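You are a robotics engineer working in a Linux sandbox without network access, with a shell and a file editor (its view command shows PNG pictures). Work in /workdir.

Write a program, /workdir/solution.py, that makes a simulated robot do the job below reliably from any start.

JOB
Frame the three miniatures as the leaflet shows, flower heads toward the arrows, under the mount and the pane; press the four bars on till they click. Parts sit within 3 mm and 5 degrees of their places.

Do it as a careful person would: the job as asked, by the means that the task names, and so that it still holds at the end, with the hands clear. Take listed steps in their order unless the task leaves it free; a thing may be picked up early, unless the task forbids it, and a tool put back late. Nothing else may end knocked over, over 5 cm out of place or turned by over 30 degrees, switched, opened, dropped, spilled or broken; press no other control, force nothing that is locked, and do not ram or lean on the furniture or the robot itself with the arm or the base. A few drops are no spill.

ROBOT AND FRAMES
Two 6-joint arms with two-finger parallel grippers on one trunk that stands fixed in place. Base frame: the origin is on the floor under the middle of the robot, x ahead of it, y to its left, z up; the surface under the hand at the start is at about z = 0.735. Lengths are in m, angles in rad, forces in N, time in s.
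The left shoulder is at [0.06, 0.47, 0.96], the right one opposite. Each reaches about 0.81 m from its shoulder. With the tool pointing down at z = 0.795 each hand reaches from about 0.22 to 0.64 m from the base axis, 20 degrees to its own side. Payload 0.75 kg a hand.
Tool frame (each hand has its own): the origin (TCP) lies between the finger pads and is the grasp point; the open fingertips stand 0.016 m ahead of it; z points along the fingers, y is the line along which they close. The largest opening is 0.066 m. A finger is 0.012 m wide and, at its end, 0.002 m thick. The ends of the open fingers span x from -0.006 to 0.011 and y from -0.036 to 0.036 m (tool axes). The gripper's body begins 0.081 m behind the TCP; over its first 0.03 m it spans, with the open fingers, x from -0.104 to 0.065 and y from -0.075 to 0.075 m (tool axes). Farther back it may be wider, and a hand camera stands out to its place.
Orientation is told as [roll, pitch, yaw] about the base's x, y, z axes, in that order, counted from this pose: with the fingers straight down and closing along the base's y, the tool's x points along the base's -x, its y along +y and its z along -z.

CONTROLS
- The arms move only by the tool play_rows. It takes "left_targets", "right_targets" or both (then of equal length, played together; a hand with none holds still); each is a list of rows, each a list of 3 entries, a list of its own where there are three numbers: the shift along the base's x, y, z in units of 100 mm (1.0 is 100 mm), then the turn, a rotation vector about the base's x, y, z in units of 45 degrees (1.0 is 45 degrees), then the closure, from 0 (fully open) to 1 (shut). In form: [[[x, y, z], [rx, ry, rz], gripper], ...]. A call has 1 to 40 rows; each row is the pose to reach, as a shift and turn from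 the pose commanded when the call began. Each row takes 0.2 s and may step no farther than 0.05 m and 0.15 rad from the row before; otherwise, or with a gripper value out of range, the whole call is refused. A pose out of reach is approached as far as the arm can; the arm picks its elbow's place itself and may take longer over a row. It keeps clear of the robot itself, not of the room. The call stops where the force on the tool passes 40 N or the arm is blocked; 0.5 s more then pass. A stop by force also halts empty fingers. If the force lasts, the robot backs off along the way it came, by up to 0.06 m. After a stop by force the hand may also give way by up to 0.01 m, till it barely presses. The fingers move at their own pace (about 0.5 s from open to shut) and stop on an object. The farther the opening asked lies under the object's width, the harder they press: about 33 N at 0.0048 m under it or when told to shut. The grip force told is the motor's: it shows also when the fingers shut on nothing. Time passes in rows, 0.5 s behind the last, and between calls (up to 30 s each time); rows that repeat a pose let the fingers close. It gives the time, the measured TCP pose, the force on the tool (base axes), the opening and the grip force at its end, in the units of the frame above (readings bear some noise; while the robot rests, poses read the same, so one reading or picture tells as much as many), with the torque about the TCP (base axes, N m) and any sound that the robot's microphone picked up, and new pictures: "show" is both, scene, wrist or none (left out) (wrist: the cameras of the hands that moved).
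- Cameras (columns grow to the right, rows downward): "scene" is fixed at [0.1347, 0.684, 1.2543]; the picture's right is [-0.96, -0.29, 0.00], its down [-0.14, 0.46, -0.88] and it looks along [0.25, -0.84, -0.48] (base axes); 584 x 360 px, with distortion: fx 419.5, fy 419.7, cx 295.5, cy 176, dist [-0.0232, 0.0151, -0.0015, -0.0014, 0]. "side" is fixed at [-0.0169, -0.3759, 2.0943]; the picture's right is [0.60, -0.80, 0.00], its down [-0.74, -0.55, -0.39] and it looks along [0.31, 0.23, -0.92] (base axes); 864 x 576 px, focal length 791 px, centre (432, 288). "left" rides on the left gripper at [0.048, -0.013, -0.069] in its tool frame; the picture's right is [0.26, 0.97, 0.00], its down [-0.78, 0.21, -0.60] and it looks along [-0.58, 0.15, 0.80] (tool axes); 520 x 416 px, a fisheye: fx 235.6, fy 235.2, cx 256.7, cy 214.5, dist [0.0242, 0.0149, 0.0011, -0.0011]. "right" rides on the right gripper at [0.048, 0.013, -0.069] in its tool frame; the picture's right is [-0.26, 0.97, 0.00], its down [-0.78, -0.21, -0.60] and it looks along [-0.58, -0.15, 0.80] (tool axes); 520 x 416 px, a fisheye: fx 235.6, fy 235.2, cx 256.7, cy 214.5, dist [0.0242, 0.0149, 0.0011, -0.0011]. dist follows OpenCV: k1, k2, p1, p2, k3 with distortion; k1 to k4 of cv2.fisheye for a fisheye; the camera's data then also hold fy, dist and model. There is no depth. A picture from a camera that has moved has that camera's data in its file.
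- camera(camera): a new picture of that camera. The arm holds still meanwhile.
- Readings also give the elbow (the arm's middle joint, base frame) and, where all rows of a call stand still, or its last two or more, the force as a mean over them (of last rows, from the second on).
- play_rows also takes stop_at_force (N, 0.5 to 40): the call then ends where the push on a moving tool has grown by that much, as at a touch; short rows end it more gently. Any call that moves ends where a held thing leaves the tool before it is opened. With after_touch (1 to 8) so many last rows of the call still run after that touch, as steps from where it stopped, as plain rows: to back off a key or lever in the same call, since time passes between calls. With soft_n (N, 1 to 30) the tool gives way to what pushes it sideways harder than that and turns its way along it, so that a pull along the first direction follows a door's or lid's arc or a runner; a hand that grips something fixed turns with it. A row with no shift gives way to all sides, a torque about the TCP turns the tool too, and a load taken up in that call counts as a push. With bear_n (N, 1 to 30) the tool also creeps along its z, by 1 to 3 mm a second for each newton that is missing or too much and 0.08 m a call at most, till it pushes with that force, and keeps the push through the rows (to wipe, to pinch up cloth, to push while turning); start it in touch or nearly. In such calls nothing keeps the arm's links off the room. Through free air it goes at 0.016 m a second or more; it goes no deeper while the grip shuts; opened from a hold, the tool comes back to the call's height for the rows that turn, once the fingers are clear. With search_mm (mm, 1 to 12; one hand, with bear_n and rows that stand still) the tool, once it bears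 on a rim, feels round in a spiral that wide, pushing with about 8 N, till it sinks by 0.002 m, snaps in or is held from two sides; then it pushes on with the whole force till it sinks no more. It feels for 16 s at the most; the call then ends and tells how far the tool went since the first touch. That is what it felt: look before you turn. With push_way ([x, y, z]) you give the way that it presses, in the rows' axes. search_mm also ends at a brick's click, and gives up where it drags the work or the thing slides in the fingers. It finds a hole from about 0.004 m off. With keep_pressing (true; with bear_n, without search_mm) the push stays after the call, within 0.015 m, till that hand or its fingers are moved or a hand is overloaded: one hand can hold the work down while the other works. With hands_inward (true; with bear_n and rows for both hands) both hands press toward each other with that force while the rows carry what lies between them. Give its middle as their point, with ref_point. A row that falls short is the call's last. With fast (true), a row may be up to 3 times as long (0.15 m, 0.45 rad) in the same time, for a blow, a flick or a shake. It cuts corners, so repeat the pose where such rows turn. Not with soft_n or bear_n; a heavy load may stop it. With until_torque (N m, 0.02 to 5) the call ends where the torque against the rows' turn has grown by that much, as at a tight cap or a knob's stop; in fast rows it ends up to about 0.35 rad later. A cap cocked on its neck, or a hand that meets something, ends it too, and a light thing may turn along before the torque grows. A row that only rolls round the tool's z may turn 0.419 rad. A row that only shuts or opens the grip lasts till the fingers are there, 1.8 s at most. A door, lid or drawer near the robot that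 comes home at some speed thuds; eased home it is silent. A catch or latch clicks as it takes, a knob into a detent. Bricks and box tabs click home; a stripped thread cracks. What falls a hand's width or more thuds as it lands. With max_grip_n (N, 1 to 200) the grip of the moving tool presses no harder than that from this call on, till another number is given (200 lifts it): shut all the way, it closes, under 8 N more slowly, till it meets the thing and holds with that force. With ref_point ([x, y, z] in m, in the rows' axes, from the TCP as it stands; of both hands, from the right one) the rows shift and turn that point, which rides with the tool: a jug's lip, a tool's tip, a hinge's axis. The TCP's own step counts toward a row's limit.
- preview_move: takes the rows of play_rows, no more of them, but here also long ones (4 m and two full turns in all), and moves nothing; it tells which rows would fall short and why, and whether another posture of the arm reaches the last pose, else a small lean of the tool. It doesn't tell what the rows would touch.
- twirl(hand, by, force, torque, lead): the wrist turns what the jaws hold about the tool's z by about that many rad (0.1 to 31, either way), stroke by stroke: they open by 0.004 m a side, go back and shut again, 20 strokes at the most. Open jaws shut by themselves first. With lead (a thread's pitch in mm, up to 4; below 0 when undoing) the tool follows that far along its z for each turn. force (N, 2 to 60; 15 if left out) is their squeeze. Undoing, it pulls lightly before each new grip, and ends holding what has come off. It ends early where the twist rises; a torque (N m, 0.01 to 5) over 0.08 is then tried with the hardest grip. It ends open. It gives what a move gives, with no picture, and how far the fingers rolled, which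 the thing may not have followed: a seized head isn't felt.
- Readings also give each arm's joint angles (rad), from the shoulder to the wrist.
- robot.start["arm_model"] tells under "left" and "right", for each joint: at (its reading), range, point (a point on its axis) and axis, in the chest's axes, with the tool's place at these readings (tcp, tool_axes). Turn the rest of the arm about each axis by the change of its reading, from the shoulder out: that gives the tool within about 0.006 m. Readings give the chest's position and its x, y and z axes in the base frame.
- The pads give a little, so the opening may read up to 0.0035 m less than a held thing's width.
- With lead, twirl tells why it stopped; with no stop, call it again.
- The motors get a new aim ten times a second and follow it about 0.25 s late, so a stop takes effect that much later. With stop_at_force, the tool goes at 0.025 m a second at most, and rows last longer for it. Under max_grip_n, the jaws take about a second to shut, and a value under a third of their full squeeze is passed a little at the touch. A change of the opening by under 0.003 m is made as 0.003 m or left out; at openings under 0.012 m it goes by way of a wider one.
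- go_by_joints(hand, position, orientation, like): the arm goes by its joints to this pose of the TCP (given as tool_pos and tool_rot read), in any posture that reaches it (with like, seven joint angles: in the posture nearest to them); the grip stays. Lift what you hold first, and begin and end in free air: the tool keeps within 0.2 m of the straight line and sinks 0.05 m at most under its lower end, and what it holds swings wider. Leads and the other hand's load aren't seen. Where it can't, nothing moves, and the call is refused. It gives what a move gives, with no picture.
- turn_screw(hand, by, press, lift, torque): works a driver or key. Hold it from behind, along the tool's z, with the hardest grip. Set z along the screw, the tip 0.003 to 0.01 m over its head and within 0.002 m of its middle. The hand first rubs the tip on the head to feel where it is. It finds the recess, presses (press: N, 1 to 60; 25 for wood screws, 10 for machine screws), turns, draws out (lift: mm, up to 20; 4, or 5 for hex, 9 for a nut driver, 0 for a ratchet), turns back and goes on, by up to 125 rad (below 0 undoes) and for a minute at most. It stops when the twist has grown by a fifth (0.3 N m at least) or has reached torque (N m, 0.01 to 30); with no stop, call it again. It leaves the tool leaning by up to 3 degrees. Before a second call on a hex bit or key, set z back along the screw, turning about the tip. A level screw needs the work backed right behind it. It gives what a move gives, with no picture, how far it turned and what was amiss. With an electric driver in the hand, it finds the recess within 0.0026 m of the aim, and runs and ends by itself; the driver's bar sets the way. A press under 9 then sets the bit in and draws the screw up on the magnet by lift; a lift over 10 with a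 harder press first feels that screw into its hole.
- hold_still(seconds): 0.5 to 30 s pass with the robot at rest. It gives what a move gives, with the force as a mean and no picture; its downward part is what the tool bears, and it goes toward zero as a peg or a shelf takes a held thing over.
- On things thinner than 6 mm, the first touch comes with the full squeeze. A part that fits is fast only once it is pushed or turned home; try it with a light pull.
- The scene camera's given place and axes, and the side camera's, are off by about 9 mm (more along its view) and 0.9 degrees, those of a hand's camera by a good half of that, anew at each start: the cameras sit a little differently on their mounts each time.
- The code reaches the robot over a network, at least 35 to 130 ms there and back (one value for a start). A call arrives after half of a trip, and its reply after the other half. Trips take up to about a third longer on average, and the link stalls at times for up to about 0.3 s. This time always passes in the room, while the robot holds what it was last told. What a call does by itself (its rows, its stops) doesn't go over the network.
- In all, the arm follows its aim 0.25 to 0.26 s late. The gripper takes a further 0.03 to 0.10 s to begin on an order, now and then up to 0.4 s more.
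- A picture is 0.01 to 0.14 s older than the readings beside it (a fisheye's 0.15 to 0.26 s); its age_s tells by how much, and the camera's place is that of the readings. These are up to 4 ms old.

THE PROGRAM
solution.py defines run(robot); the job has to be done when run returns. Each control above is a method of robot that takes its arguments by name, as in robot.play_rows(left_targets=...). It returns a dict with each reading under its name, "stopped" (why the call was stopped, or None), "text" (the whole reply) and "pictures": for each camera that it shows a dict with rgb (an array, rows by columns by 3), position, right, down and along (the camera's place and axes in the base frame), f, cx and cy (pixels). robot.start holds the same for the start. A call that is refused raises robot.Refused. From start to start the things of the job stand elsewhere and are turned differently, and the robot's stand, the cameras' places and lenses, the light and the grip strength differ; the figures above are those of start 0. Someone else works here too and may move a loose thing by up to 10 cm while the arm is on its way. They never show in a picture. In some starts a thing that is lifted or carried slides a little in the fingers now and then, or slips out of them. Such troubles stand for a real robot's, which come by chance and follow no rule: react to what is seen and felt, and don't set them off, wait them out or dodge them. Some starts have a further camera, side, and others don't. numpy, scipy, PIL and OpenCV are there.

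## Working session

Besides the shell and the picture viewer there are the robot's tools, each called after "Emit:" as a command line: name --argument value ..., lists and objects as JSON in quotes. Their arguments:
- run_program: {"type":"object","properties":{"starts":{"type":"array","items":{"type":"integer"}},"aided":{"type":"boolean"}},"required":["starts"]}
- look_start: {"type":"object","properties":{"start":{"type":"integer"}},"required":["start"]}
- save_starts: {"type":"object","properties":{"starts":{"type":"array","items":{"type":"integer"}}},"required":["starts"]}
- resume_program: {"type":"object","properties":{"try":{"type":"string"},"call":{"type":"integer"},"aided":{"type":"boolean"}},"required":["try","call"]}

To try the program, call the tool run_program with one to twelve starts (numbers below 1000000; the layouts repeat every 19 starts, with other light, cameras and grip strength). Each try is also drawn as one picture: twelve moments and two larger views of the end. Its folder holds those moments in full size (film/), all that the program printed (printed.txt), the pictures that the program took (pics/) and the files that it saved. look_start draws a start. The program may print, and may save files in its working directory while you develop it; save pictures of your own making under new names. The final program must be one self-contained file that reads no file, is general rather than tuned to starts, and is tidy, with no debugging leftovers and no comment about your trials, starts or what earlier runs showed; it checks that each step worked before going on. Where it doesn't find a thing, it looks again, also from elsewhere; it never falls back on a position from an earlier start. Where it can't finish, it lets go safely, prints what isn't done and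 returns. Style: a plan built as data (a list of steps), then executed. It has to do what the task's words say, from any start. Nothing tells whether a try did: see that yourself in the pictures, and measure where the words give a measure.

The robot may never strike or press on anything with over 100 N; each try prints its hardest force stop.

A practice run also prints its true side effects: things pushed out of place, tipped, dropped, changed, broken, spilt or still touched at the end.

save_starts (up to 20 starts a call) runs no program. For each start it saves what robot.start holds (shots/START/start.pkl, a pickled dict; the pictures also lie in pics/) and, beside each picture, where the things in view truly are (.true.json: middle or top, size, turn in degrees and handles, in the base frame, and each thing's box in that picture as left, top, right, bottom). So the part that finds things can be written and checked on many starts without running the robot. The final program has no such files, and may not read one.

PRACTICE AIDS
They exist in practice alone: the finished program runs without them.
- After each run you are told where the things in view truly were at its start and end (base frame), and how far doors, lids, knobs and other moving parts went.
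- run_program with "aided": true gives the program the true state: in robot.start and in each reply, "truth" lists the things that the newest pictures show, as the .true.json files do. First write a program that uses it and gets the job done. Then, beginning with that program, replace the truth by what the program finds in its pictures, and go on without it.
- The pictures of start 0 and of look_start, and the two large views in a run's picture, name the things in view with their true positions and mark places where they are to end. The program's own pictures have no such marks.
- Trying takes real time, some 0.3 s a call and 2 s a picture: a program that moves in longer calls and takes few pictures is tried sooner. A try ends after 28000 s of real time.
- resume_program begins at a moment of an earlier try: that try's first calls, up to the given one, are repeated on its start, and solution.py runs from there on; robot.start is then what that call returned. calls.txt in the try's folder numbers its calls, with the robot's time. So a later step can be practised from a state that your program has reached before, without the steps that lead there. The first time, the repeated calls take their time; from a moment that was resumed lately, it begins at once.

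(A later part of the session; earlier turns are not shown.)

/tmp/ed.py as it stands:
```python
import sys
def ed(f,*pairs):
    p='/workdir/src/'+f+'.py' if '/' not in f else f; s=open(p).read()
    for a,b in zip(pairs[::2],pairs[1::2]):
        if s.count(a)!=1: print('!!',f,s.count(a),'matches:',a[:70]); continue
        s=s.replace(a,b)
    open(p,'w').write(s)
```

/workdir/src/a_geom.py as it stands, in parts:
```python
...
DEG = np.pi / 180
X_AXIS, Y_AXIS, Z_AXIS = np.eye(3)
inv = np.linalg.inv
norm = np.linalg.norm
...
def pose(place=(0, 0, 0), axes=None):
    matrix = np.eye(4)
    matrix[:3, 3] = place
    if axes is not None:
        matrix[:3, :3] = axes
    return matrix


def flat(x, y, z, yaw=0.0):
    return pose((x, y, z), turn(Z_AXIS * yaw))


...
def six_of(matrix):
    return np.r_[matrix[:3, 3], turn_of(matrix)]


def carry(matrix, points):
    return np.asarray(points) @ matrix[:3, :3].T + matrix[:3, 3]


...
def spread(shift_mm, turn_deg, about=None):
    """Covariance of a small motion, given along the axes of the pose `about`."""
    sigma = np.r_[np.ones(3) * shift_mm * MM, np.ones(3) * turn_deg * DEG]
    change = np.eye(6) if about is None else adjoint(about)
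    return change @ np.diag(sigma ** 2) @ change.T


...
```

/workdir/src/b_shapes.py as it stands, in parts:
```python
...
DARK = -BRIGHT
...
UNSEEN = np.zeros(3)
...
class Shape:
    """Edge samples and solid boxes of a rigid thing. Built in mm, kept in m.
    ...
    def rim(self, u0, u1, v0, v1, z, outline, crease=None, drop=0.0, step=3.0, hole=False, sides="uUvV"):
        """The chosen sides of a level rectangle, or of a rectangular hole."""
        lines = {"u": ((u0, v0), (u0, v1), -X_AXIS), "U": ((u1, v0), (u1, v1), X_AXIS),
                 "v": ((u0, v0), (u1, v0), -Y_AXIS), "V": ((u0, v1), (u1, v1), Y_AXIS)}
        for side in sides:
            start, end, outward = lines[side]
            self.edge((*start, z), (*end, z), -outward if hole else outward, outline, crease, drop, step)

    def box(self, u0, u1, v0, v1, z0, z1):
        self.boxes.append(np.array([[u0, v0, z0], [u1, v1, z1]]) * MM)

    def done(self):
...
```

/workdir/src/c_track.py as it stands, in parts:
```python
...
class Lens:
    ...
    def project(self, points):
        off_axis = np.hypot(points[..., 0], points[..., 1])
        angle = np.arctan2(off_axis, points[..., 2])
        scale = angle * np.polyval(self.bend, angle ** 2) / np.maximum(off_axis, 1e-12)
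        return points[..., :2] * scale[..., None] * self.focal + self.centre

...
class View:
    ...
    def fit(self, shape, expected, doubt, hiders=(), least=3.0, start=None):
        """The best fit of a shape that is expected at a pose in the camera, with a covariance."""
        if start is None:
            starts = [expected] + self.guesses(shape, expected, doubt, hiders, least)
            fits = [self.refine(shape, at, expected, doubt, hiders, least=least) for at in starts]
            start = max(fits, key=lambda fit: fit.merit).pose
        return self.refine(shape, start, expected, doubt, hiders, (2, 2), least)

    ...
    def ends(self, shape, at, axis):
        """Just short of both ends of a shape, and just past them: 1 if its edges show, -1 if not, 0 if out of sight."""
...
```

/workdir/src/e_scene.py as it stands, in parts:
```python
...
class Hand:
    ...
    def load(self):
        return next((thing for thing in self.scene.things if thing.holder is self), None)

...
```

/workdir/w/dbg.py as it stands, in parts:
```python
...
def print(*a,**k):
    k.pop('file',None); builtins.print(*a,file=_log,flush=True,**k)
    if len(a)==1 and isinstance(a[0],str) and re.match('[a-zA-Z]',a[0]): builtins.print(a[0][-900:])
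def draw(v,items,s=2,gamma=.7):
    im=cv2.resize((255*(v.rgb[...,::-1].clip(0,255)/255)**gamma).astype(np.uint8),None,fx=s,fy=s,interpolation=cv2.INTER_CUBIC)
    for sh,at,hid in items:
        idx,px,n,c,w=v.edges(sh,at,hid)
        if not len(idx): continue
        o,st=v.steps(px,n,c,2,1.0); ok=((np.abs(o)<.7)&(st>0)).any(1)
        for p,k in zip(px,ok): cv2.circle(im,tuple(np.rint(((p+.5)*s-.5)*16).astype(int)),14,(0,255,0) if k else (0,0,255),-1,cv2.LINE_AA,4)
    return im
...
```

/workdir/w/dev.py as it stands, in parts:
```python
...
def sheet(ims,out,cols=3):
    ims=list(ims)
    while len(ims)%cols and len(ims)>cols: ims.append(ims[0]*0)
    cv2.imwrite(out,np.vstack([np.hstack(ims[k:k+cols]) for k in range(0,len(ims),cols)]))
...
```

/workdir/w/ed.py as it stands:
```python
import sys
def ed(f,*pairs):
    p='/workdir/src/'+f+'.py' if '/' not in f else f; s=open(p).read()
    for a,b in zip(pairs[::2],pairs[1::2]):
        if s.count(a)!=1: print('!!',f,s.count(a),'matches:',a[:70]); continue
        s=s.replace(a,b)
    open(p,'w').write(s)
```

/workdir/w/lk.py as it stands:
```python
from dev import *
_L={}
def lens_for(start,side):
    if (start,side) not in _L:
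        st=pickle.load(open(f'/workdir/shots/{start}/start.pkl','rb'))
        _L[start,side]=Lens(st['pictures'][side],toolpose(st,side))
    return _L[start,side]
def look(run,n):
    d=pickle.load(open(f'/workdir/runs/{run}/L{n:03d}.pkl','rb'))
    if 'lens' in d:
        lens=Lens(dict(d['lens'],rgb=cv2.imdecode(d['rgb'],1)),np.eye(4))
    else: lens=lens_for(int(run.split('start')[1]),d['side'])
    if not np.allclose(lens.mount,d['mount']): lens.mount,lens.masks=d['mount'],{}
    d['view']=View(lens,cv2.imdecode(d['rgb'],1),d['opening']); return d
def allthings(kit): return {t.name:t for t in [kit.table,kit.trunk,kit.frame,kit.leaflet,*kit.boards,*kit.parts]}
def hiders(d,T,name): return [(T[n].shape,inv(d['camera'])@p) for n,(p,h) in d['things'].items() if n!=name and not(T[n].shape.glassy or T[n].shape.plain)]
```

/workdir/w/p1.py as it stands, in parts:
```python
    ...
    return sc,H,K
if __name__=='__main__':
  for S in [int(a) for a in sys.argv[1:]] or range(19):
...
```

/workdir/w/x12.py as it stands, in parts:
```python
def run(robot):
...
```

Emit:
run_program --starts '[1,7,15]' --aided true

```text
start 1: the program crashed; ended at 462 s after 326 calls; force stops 0; side effects: frame bar right on the floor; picture: runs/023_start1/film.png
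truly, at the start (base frame, m): triple picture frame middle [0.404, -0.03, 0.751], turned -85.0 degrees; pink cosmos miniature middle [0.327, 0.173, 0.749], turned -83.0 degrees; purple agapanthus miniature middle [0.308, 0.331, 0.749], turned -83.0 degrees; yellow daisy miniature middle [0.318, 0.252, 0.749], turned -83.0 degrees; green window mount middle [0.402, 0.262, 0.75], turned -83.0 degrees; clear pane middle [0.491, 0.272, 0.75], turned -83.0 degrees; long frame bar middle [0.496, -0.154, 0.746], turned 89.0 degrees; long frame bar middle [0.4, -0.317, 0.747], turned -96.0 degrees; short frame bar middle [0.293, -0.298, 0.747], turned 72.0 degrees; short frame bar middle [0.277, -0.182, 0.747], turned -142.0 degrees; board for frame bars middle [0.375, -0.314, 0.738], turned -96.0 degrees; board for pictures middle [0.402, 0.262, 0.742], turned -83.0 degrees; leaflet middle [0.622, -0.035, 0.882], turned -90.0 degrees
truly, at the end (base frame, m): triple picture frame middle [0.404, -0.03, 0.751], turned -85.0 degrees; pink cosmos miniature middle [0.366, 0.183, 0.75], turned -85.0 degrees; purple agapanthus miniature middle [0.308, 0.331, 0.749], turned -83.0 degrees; yellow daisy miniature middle [0.279, 0.005, 0.738], turned -89.0 degrees; green window mount middle [0.402, 0.262, 0.75], turned -83.0 degrees; clear pane middle [0.491, 0.272, 0.75], turned -83.0 degrees; long frame bar middle [0.425, -0.081, 0.771], turned 78.0 degrees; long frame bar middle [0.475, -0.194, 0.751], turned -106.0 degrees; short frame bar middle [0.28, -0.117, 0.745], turned 134.0 degrees; short frame bar middle [0.348, -0.675, 0.006], turned -92.0 degrees; board for frame bars middle [0.375, -0.315, 0.738], turned -96.0 degrees; board for pictures middle [0.402, 0.262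, 0.742], turned -83.0 degrees; leaflet middle [0.622, -0.035, 0.882], turned -90.0 degrees
flong MISSED z 25 tilt 90 L22
slong MISSED z 25 tilt 90 L32
fshort ok z 0 tilt 12 L41
fshort ok z 0 tilt 8 L50
fshort MISSED z 6 tilt 0 L60
sshort ok z 6 tilt 0 L70
sshort MISSED z 0 tilt 90 L80
pink MISSED z 6 tilt 17 L90
Traceback (most recent call last):
  File "solution.py", line 2202, in run
    spot=part.lost_at[:2,3]; ok=False; tr=None
         ~~~~~~~~~~~~^^^^^^
TypeError: 'NoneType' object is not subscriptable

start 7: the program ran to its end; ended at 731 s after 541 calls; force stops 0; side effects: none; picture: runs/023_start7/film.png
truly, at the start (base frame, m): triple picture frame middle [0.473, 0.077, 0.751], turned -95.0 degrees; pink cosmos miniature middle [0.38, 0.283, 0.749], turned -85.0 degrees; purple agapanthus miniature middle [0.366, 0.442, 0.749], turned -85.0 degrees; yellow daisy miniature middle [0.373, 0.363, 0.749], turned -85.0 degrees; green window mount middle [0.458, 0.37, 0.75], turned -85.0 degrees; clear pane middle [0.547, 0.377, 0.75], turned -85.0 degrees; long frame bar middle [0.617, -0.18, 0.746], turned -179.0 degrees; long frame bar middle [0.475, -0.22, 0.747], turned -90.0 degrees; short frame bar middle [0.307, -0.222, 0.745], turned 113.0 degrees; short frame bar middle [0.324, 0.022, 0.741], turned 156.0 degrees; board for pictures middle [0.458, 0.37, 0.742], turned -85.0 degrees; leaflet middle [0.672, 0.065, 0.882], turned -90.0 degrees; board for frame bars middle [0.45, -0.22, 0.738], turned -90.0 degrees
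truly, at the end (base frame, m): triple picture frame middle [0.473, 0.077, 0.751], turned -95.0 degrees; pink cosmos miniature middle [0.456, 0.231, 0.744], turned 73.0 degrees; purple agapanthus miniature middle [0.422, 0.395, 0.744], turned -85.0 degrees; yellow daisy miniature middle [0.373, 0.363, 0.749], turned -85.0 degrees; green window mount middle [0.434, 0.352, 0.75], turned -78.0 degrees; clear pane middle [0.554, 0.358, 0.75], turned -85.0 degrees; long frame bar middle [0.619, -0.264, 0.749], turned 131.0 degrees; long frame bar middle [0.489, 0.026, 0.768], turned -85.0 degrees; short frame bar middle [0.402, -0.167, 0.747], turned -151.0 degrees; short frame bar middle [0.376, 0.067, 0.741], turned 161.0 degrees; board for pictures middle [0.458, 0.37, 0.742], turned -85.0 degrees; board for frame bars middle [0.45, -0.22, 0.738], turned -90.0 degrees
flong ok z 0 tilt 6 L22
flong MISSED z 19 tilt 156 L33
slong ok z 0 tilt 2 L42
slong MISSED z 0 tilt 88 L52
fshort ok z 0 tilt 0 L60
fshort ok z 0 tilt 0 L68
fshort ok z 0 tilt 0 L76
fshort ok z 0 tilt 0 L84
sshort ok z 6 tilt 0 L92
sshort ok z 6 tilt 0 L100
sshort ok z 6 tilt 0 L108
sshort ok z 6 tilt 0 L116
pink MISSED z 6 tilt 180 L127
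purpl MISSED z 16 tilt 1 L137
mount ok z 14 tilt 0 L145
mount ok z 11 tilt 3 L153
pane ok z 14 tilt 0 L161
pane ok z 14 tilt 0 L169

start 15: the program crashed; ended at 255 s after 150 calls; force stops 0; side effects: none; picture: runs/023_start15/film.png
truly, at the start (base frame, m): triple picture frame middle [0.405, 0.017, 0.751], turned -76.0 degrees; pink cosmos miniature middle [0.283, 0.234, 0.749], turned -93.0 degrees; purple agapanthus miniature middle [0.291, 0.394, 0.749], turned -93.0 degrees; yellow daisy miniature middle [0.287, 0.314, 0.749], turned -93.0 degrees; green window mount middle [0.372, 0.31, 0.75], turned -93.0 degrees; clear pane middle [0.462, 0.305, 0.75], turned -93.0 degrees; long frame bar middle [0.253, -0.257, 0.745], turned -74.0 degrees; long frame bar middle [0.425, -0.264, 0.747], turned -90.0 degrees; short frame bar middle [0.235, 0.038, 0.741], turned -165.0 degrees; short frame bar middle [0.502, -0.359, 0.747], turned -95.0 degrees; board for pictures middle [0.372, 0.31, 0.742], turned -93.0 degrees; leaflet middle [0.609, -0.008, 0.882], turned -90.0 degrees; board for frame bars middle [0.4, -0.264, 0.738], turned -90.0 degrees
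truly, at the end (base frame, m): triple picture frame middle [0.405, 0.017, 0.751], turned -76.0 degrees; pink cosmos miniature middle [0.283, 0.234, 0.749], turned -93.0 degrees; purple agapanthus miniature middle [0.291, 0.394, 0.749], turned -93.0 degrees; yellow daisy miniature middle [0.287, 0.314, 0.749], turned -93.0 degrees; green window mount middle [0.372, 0.31, 0.75], turned -93.0 degrees; clear pane middle [0.462, 0.305, 0.75], turned -93.0 degrees; long frame bar middle [0.346, -0.079, 0.746], turned -60.0 degrees; long frame bar middle [0.403, -0.068, 0.77], turned -104.0 degrees; short frame bar middle [0.235, 0.038, 0.741], turned -165.0 degrees; short frame bar middle [0.502, -0.359, 0.747], turned -95.0 degrees; leaflet middle [0.609, -0.008, 0.882], turned -90.0 degrees; board for frame bars middle [0.4, -0.264, 0.738], turned -90.0 degrees; board for pictures middle [0.372, 0.31, 0.742], turned -93.0 degrees
flong MISSED z 0 tilt 178 L23
slong ok z 6 tilt 0 L31
slong ok z 6 tilt 0 L39
Traceback (most recent call last):
  File "solution.py", line 2202, in run
    spot=part.lost_at[:2,3]; ok=False; tr=None
         ~~~~~~~~~~~~^^^^^^
TypeError: 'NoneType' object is not subscriptable
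```

```bash
cd /workdir; grep -v -E "^ L|^     (held|tool)" runs/023_start1/log.txt | sed -n '14,200p' | cut -c1-170; echo; grep -v -E "^ L|^     (held|tool)" runs/023_start15/log.txt | tail -8 | cut -c1-170
```

```text
   found pane [494.9 268.7 749.2] -84 tilt 1
== pick first long bar right grip [27.4  0.  19. ] lean 5 roll 0 on table from [ 496.2 -158.2  741.3] to [ 496.2 -158.2  741.3]
== lay first long bar right grip [27.  -0.  19.2] lean 5 roll 0 on frame from [ 499.  -157.9  767.2] to [369.9 -36.2 760. ]
   DROP row 7
   TRUTH long frame bar [425. -81. 771.] 79.0 90
   trouble the first long bar is not where it was
flong MISSED z 25 tilt 90 L22
== pick second long bar right grip [ 5.2  0.  19. ] lean 5 roll 0 on table from [ 400.1 -320.3  740.9] to [ 400.1 -320.3  740.9]
== lay second long bar right grip [ 4.3 -0.  18.3] lean 5 roll 0 on frame from [ 402.2 -320.5  769.7] to [370.  -36.4 760.3]
   DROP row 8
   trouble the second long bar slipped out of the right hand
   TRUTH long frame bar [ 475. -194.  751.] -106.0 90
slong MISSED z 25 tilt 90 L32
== pick first short bar right grip [17.5  0.  17.5] lean 30 roll 0 on table from [ 278.9 -183.6  740.6] to [ 278.9 -183.6  740.6]
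== lay first short bar right grip [19.2 -0.1 18. ] lean 30 roll 0 on frame from [ 279.2 -186.4  768.3] to [397.9  68.2 760.3]
   DROP row 3
   trouble the first short bar slipped out of the right hand
   TRUTH short frame bar [ 257. -199.  747.] -141.0 12
   found first short bar [ 257.9 -201.   741.3] -52 tilt 2
fshort ok z 0 tilt 12 L41
== pick first short bar right grip [17.5  0.  17.5] lean 30 roll 0 on table from [ 257.9 -201.   741.3] to [ 257.9 -201.   741.3]
   trouble the first short bar lies otherwise than it seemed from afar
== pick first short bar right grip [17.5  0.  17.5] lean 30 roll 0 on table from [ 259.8 -201.2  742.5] to [ 259.8 -201.2  742.5]
== lay first short bar right grip [17.4 -0.2 17.1] lean 31 roll 0 on frame from [ 259.7 -201.4  770.4] to [397.7  68.3 760.3]
   DROP row 8
   trouble the first short bar slipped out of the right hand
   TRUTH short frame bar [ 244. -202.  745.] -83.0 8
   found first short bar [ 245.4 -203.7  739.6] -173 tilt 1
fshort ok z 0 tilt 8 L50
== pick first short bar right grip [-8.1  0.  18. ] lean 25 roll 0 on table from [ 245.4 -203.7  739.6] to [ 245.4 -203.7  739.6]
== lay first short bar right grip [-8.9  0.1 16.9] lean 25 roll 0 on frame from [ 247.  -202.2  767.6] to [397.   68.3 760.3]
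   >> c199 heard: thud
   DROP row 5
   >> c200 heard: thud
   trouble the first short bar slipped out of the right hand
   TRUTH short frame bar [ 348. -675.    6.] -92.0 0
fshort MISSED z 6 tilt 0 L60
== pick second short bar right grip [17.5  0.  17.5] lean 30 roll 0 on table from [ 293.3 -300.2  741. ] to [ 293.3 -300.2  741. ]
== lay second short bar right grip [16.4  0.4 17.8] lean 30 roll -2 on frame from [ 293.1 -300.6  772.9] to [397.   68.  760.2]
   DROP row 6
   trouble the second short bar slipped out of the right hand
   TRUTH short frame bar [ 297. -304.  747.] 100.0 0
   found second short bar [ 297.8 -306.9  740.1] -170 tilt 1
sshort ok z 6 tilt 0 L70
== pick second short bar right grip [-17.5   4.5  20. ] lean 29 roll 15 on table from [ 297.8 -306.9  740.1] to [ 297.8 -306.9  740.1]
== lay second short bar right grip [-16.7   3.5  20. ] lean 28 roll 15 on table from [ 296.7 -310.1  769.8] to [280. -20. 735.]
   DROP row 6
   trouble the second short bar slipped out of the right hand
   TRUTH short frame bar [ 280. -117.  745.] 134.0 90
sshort MISSED z 0 tilt 90 L80
== pick pink miniature left grip [-12.3   0.   15. ] lean 35 roll 0 on table from [329.8 169.8 745.3] to [329.8 169.8 745.3]
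== lay pink miniature left grip [-11.9   0.1  15. ] lean 34 roll 0 on table from [331.3 170.5 774.7] to [560. 320. 735.]
   DROP row 4
   trouble the pink miniature slipped out of the left hand
   TRUTH pink cosmos miniature [366. 183. 750.] -85.0 17
pink MISSED z 6 tilt 17 L90
   trouble there is no way to bring the purple miniature to its place
   trouble there is no way to bring the purple miniature to its place
== pick yellow miniature left grip [-3.8  0.  17.2] lean 0 roll 0 on table from [321.3 250.  745.4] to [321.3 250.  745.4]
== lay yellow miniature left grip [-4.2  0.  18. ] lean -0 roll -0 on table from [323.6 248.4 775.5] to [280.   0. 735.]
   DROP row 11
   TRUTH yellow daisy miniature [279.   5. 738.] -89.0 0

   trouble the second long bar slipped out of the right hand
   TRUTH long frame bar [ 398. -201.  747.] -133.0 0
   found second long bar [ 395.9 -204.3  741.4] -133 tilt 0
slong ok z 6 tilt 0 L39
== pick second long bar right grip [28.7  0.  19. ] lean 10 roll 0 on table from [ 395.9 -204.3  741.4] to [ 395.9 -204.3  741.4]
== lay second long bar right grip [27.6 -0.2 18.9] lean 10 roll -0 on frame from [ 397.7 -202.9  770.3] to [370.2   4.9 760.3]
   DROP row 8
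   TRUTH long frame bar [403. -68. 770.] -104.0 19
```

View /workdir/runs/023_start1/film.png

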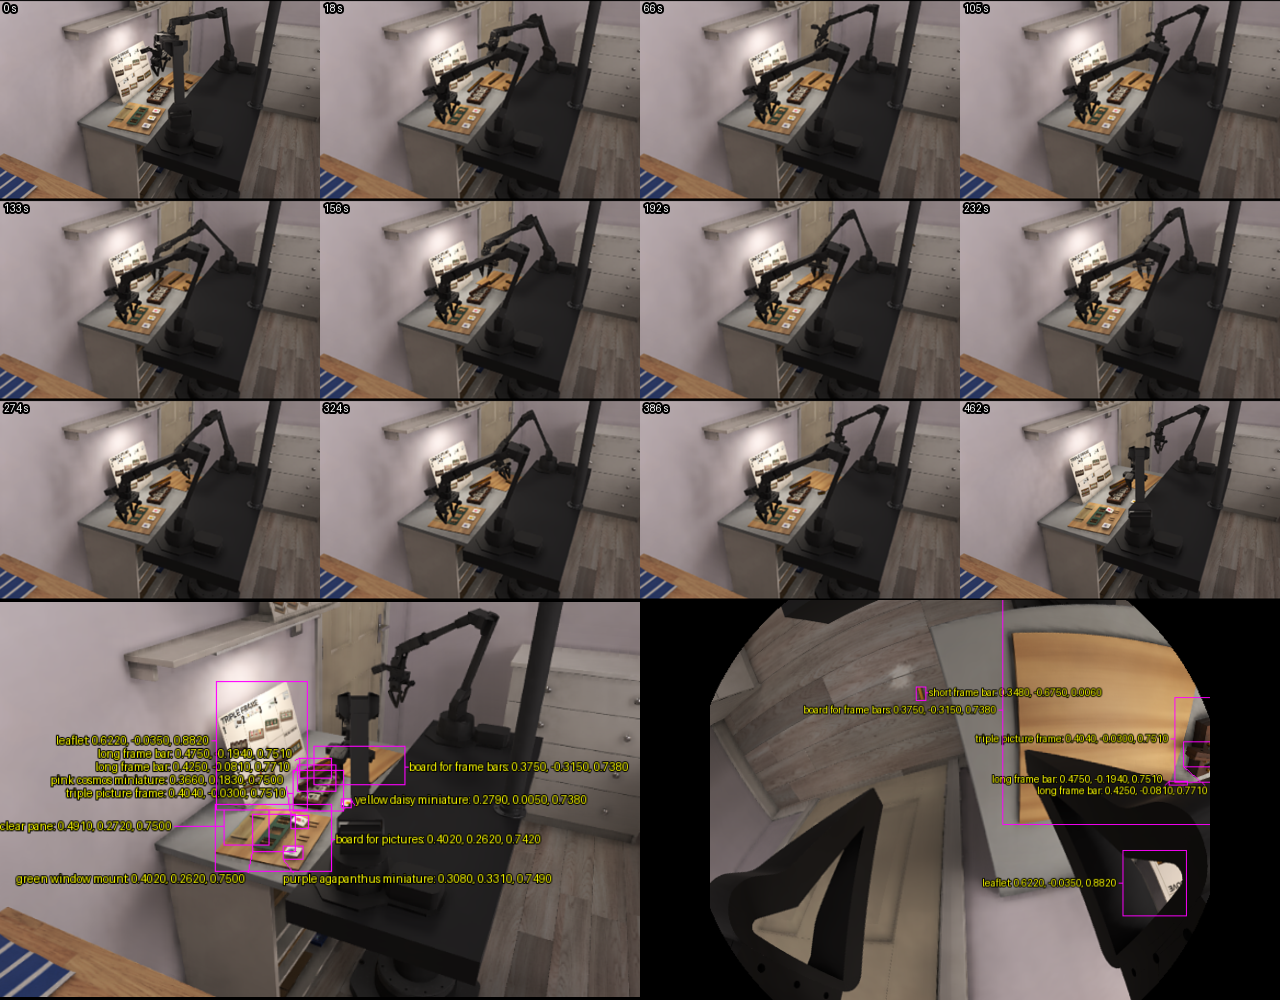

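```bash
cd /workdir/w; export OMP_NUM_THREADS=1 OPENBLAS_NUM_THREADS=1; cat > u0.py <<'E'
from lk import *
def rec(run,n):
    return next(r for r in pickle.load(open(f'/workdir/runs/{run}/recs.pkl','rb')) if r[0]==n)
def crop(run,n,half=70,s=3):
    d=look(run,n); _,name,tr,ok=rec(run,n); key=name.split()[-2:][0]
    c=[t for t in tr if key in t['name'] and 'board' not in t['name']]; t=max(c,key=lambda t:t['tilt'])
    px=d['view'].project(carry(inv(d['camera']),np.array(t['centre']))); im=(255*(d['view'].rgb[...,::-1]/255)**.75).astype(np.uint8)
    im=cv2.getRectSubPix(im,(2*half,2*half),tuple(map(float,px))); im=cv2.resize(im,(400,400),interpolation=cv2.INTER_CUBIC)
    cv2.putText(im,'%s %d t%d'%(run[-7:],n,t['tilt']),(5,15),0,.5,(0,255,255)); return im
if __name__=='__main__':
    sheet([crop('023_start1',20,110),crop('023_start1',30,110),crop('023_start1',78,50),crop('023_start1',88,50),crop('023_start7',31,110),crop('023_start7',50,110),crop('023_start7',125,50),crop('023_start7',135,50),crop('023_start15',21,110),crop('023_start1',79,50),crop('023_start1',32,110),crop('023_start15',22,110)],'a.png',4)
E
python3 u0.py
```

```text
(no output)
```

View /workdir/w/a.png

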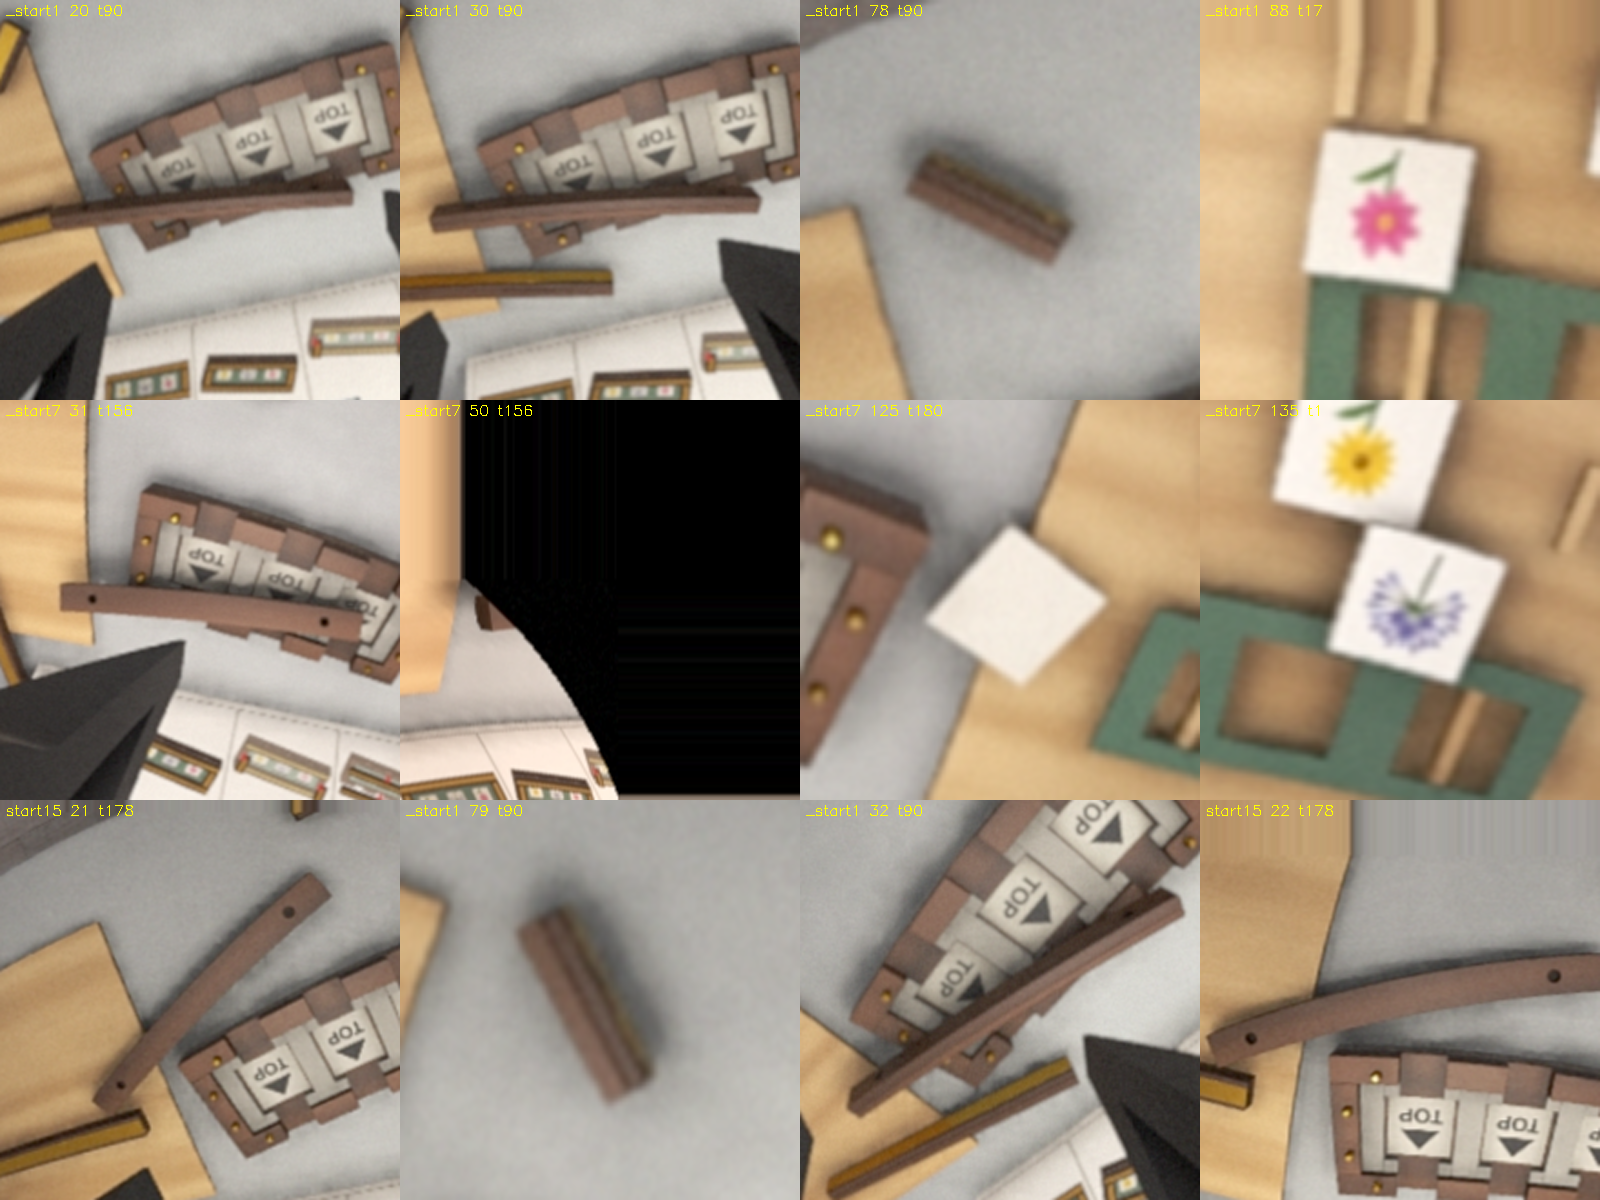

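```bash
cd /workdir/w; export OMP_NUM_THREADS=1 OPENBLAS_NUM_THREADS=1
python3 - <<'E'
from ed import ed
ed('b_shapes','''FINGERTIPS = np''','''def fallen_bar_shape(u, v, top):
    shape, step = Shape(firm=0.55), 3 if u > 50 else 2
    shape.box(-u, u, -v, v, 0, top)
    for sides, spacing in (("vV", step), ("uU", 1.5)):
        shape.rim(-u, u, -v, v, 0, UNSEEN, DARK, sides=sides, step=spacing)
        shape.rim(-u, u, -v, v, top, DARK, UNSEEN, top, sides=sides, step=spacing)
    return shape.done()


FINGERTIPS = np''')
E
cat > u1.py <<'E'
from u0 import *
EX=[('023_start1',(20,21,22,30,31,32,78,79,80)),('023_start7',(31,32,33,50,51,52)),('023_start15',(21,22,23))]
def near(d,run,n):
    _,name,tr,ok=rec(run,n); key=name.split()[-2:][0]
    c=[t for t in tr if key in t['name'] and 'board' not in t['name'] and t['tilt']>45]
    return name,min(c,key=lambda t:norm(inv(d['camera'])[:2]@np.r_[t['centre'],1]))
if __name__=='__main__':
  ims=[]
  for run,ns in EX:
    for n in ns:
        d=look(run,n); name,t=near(d,run,n); v=d['view']; u=112.4 if 'long' in name else 26
        w,h=(6.6,20.4) if t['tilt']<135 else (10.2,13.2); sh=fallen_bar_shape(u,w,h)
        at=inv(d['camera'])@flat(*t['centre'][:2],t['centre'][2]-h/2e3,t['yaw']*DEG+(u<50)*np.pi/2)
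        f=v.fit(sh,at,spread([6,6,6],[10,3,3])); print(run,n,name,t['tilt'],t['yaw'],f.found,'%.2f %.2f'%(f.share,f.crosswise),v.sides(sh,f.pose,()),v.ends(sh,f.pose,X_AXIS),six_of(inv(at)@f.pose)*[1e3,1e3,1e3,57,57,57])
        im=draw(v,[(sh,f.pose)],3); px=v.project(f.pose[:3,3])*3; k=360 if u>50 else 150
        ims.append(cv2.resize(cv2.getRectSubPix(im,(2*k,2*k),tuple(map(float,px))),(400,400),interpolation=cv2.INTER_AREA))
  sheet([ims[k] for k in(0,2,3,5,6,7,9,11,12,13,15,17)],'a.png',4)
E
python3 u1.py
```

```text
023_start1 20 first long bar 90 79.0 63 0.73 0.61 [-0.11  0.95  0.98  0.76  0.94] ([1, 1], [1, -1]) [-2.15  6.56 -3.46 -7.34 -0.12 -0.64]
023_start1 21 first long bar 90 79.0 71 0.65 0.59 [0.49 0.22 0.98 0.75 0.95] ([1, 1], [1, -1]) [ -1.81   6.56  -0.59 -11.77  -0.01  -0.63]
023_start1 22 first long bar 90 79.0 70 0.70 0.57 [0.85 0.14 0.97 0.62 0.89] ([1, 1], [1, -1]) [ 0.58  8.19 -3.57 -1.38 -0.47 -0.44]
023_start1 30 second long bar 90 78.0 63 0.67 0.55 [0.68 0.36 0.98 0.7  0.93] ([1, 1], [-1, -1]) [-1.91  6.93 -3.78 -4.54  0.13 -0.51]
023_start1 31 second long bar 90 78.0 75 0.73 0.72 [0.98 0.3  0.98 0.62 0.94] ([1, 1], [-1, -1]) [ 1.06  7.47 -3.57 -2.57  0.18 -0.51]
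023_start1 32 second long bar 90 -106.0 64 0.82 1.00 [0.99 0.98 0.97 0.99 0.98] ([1, 1], [0, -1]) [ 2.59  1.5   1.38 -0.69 -0.02 -0.47]
023_start1 78 second short bar 90 134.0 24 0.95 1.00 [0.98 0.96 0.86 0.94 0.94] ([1, 1], [-1, -1]) [ 1.19  3.4   0.43  1.17  0.2  -0.58]
023_start1 79 second short bar 90 134.0 29 0.97 1.00 [0.97 0.93 0.52 0.92 0.9 ] ([1, 1], [-1, -1]) [ 0.98  5.55  0.13  7.66  0.14 -0.34]
023_start1 80 second short bar 90 134.0 28 0.98 1.00 [0.99 0.98 0.82 0.96 0.95] ([1, 1], [-1, -1]) [ 0.9   2.66  0.38 -0.1   0.06 -0.87]
023_start7 31 first long bar 156 -85.0 46 0.52 0.82 [0.96 0.97 0.87 0.91 0.93] ([1, 1], [-1, -1]) [-4.01  0.67  1.35  1.82 -1.7   3.88]
023_start7 32 first long bar 156 -85.0 57 0.52 0.84 [0.93 0.97 0.86 0.86 0.89] ([1, 1], [-1, -1]) [-2.52  2.45  0.01  3.15 -0.68  4.25]
023_start7 33 first long bar 156 -85.0 36 0.48 0.47 [0.74 0.   0.91 0.17 0.86] ([1, 0], [-1, 0]) [-6.77  0.81  1.6  -0.2  -2.23  3.24]
023_start7 50 second long bar 88 131.0 81 0.98 1.00 [0.99 0.59 0.99 0.88 0.97] ([1, 1], [-1, -1]) [ 5.   -6.23  3.59  1.52 -0.63 -0.7 ]
023_start7 51 second long bar 88 131.0 93 0.99 1.00 [0.99 0.99 0.99 0.88 0.98] ([1, 1], [-1, -1]) [ 0.46 -7.68  1.38  2.49 -1.49  0.02]
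023_start7 52 second long bar 88 131.0 85 0.97 1.00 [0.99 0.   0.98 0.56 0.96] ([1, 1], [-1, 0]) [ 2.26 -7.97  0.72  3.75 -1.1  -0.08]
023_start15 21 first long bar 178 -61.0 66 0.71 0.95 [0.89 0.81 0.2  0.7  0.6 ] ([1, 1], [-1, 1]) [ 1.79 -3.21  2.33 -7.14 -0.39 -0.6 ]
023_start15 22 first long bar 178 -61.0 96 0.82 0.91 [ 0.95  0.69 -0.27  0.71  0.43] ([1, -1], [-1, 1]) [ 2.75 -2.74  0.68 -6.5  -0.73 -0.46]
023_start15 23 first long bar 178 -61.0 86 0.85 0.97 [0.79 0.89 0.72 0.82 0.79] ([1, 1], [-1, 1]) [ 1.53 -1.21  2.42  4.04 -0.74 -0.75]
```

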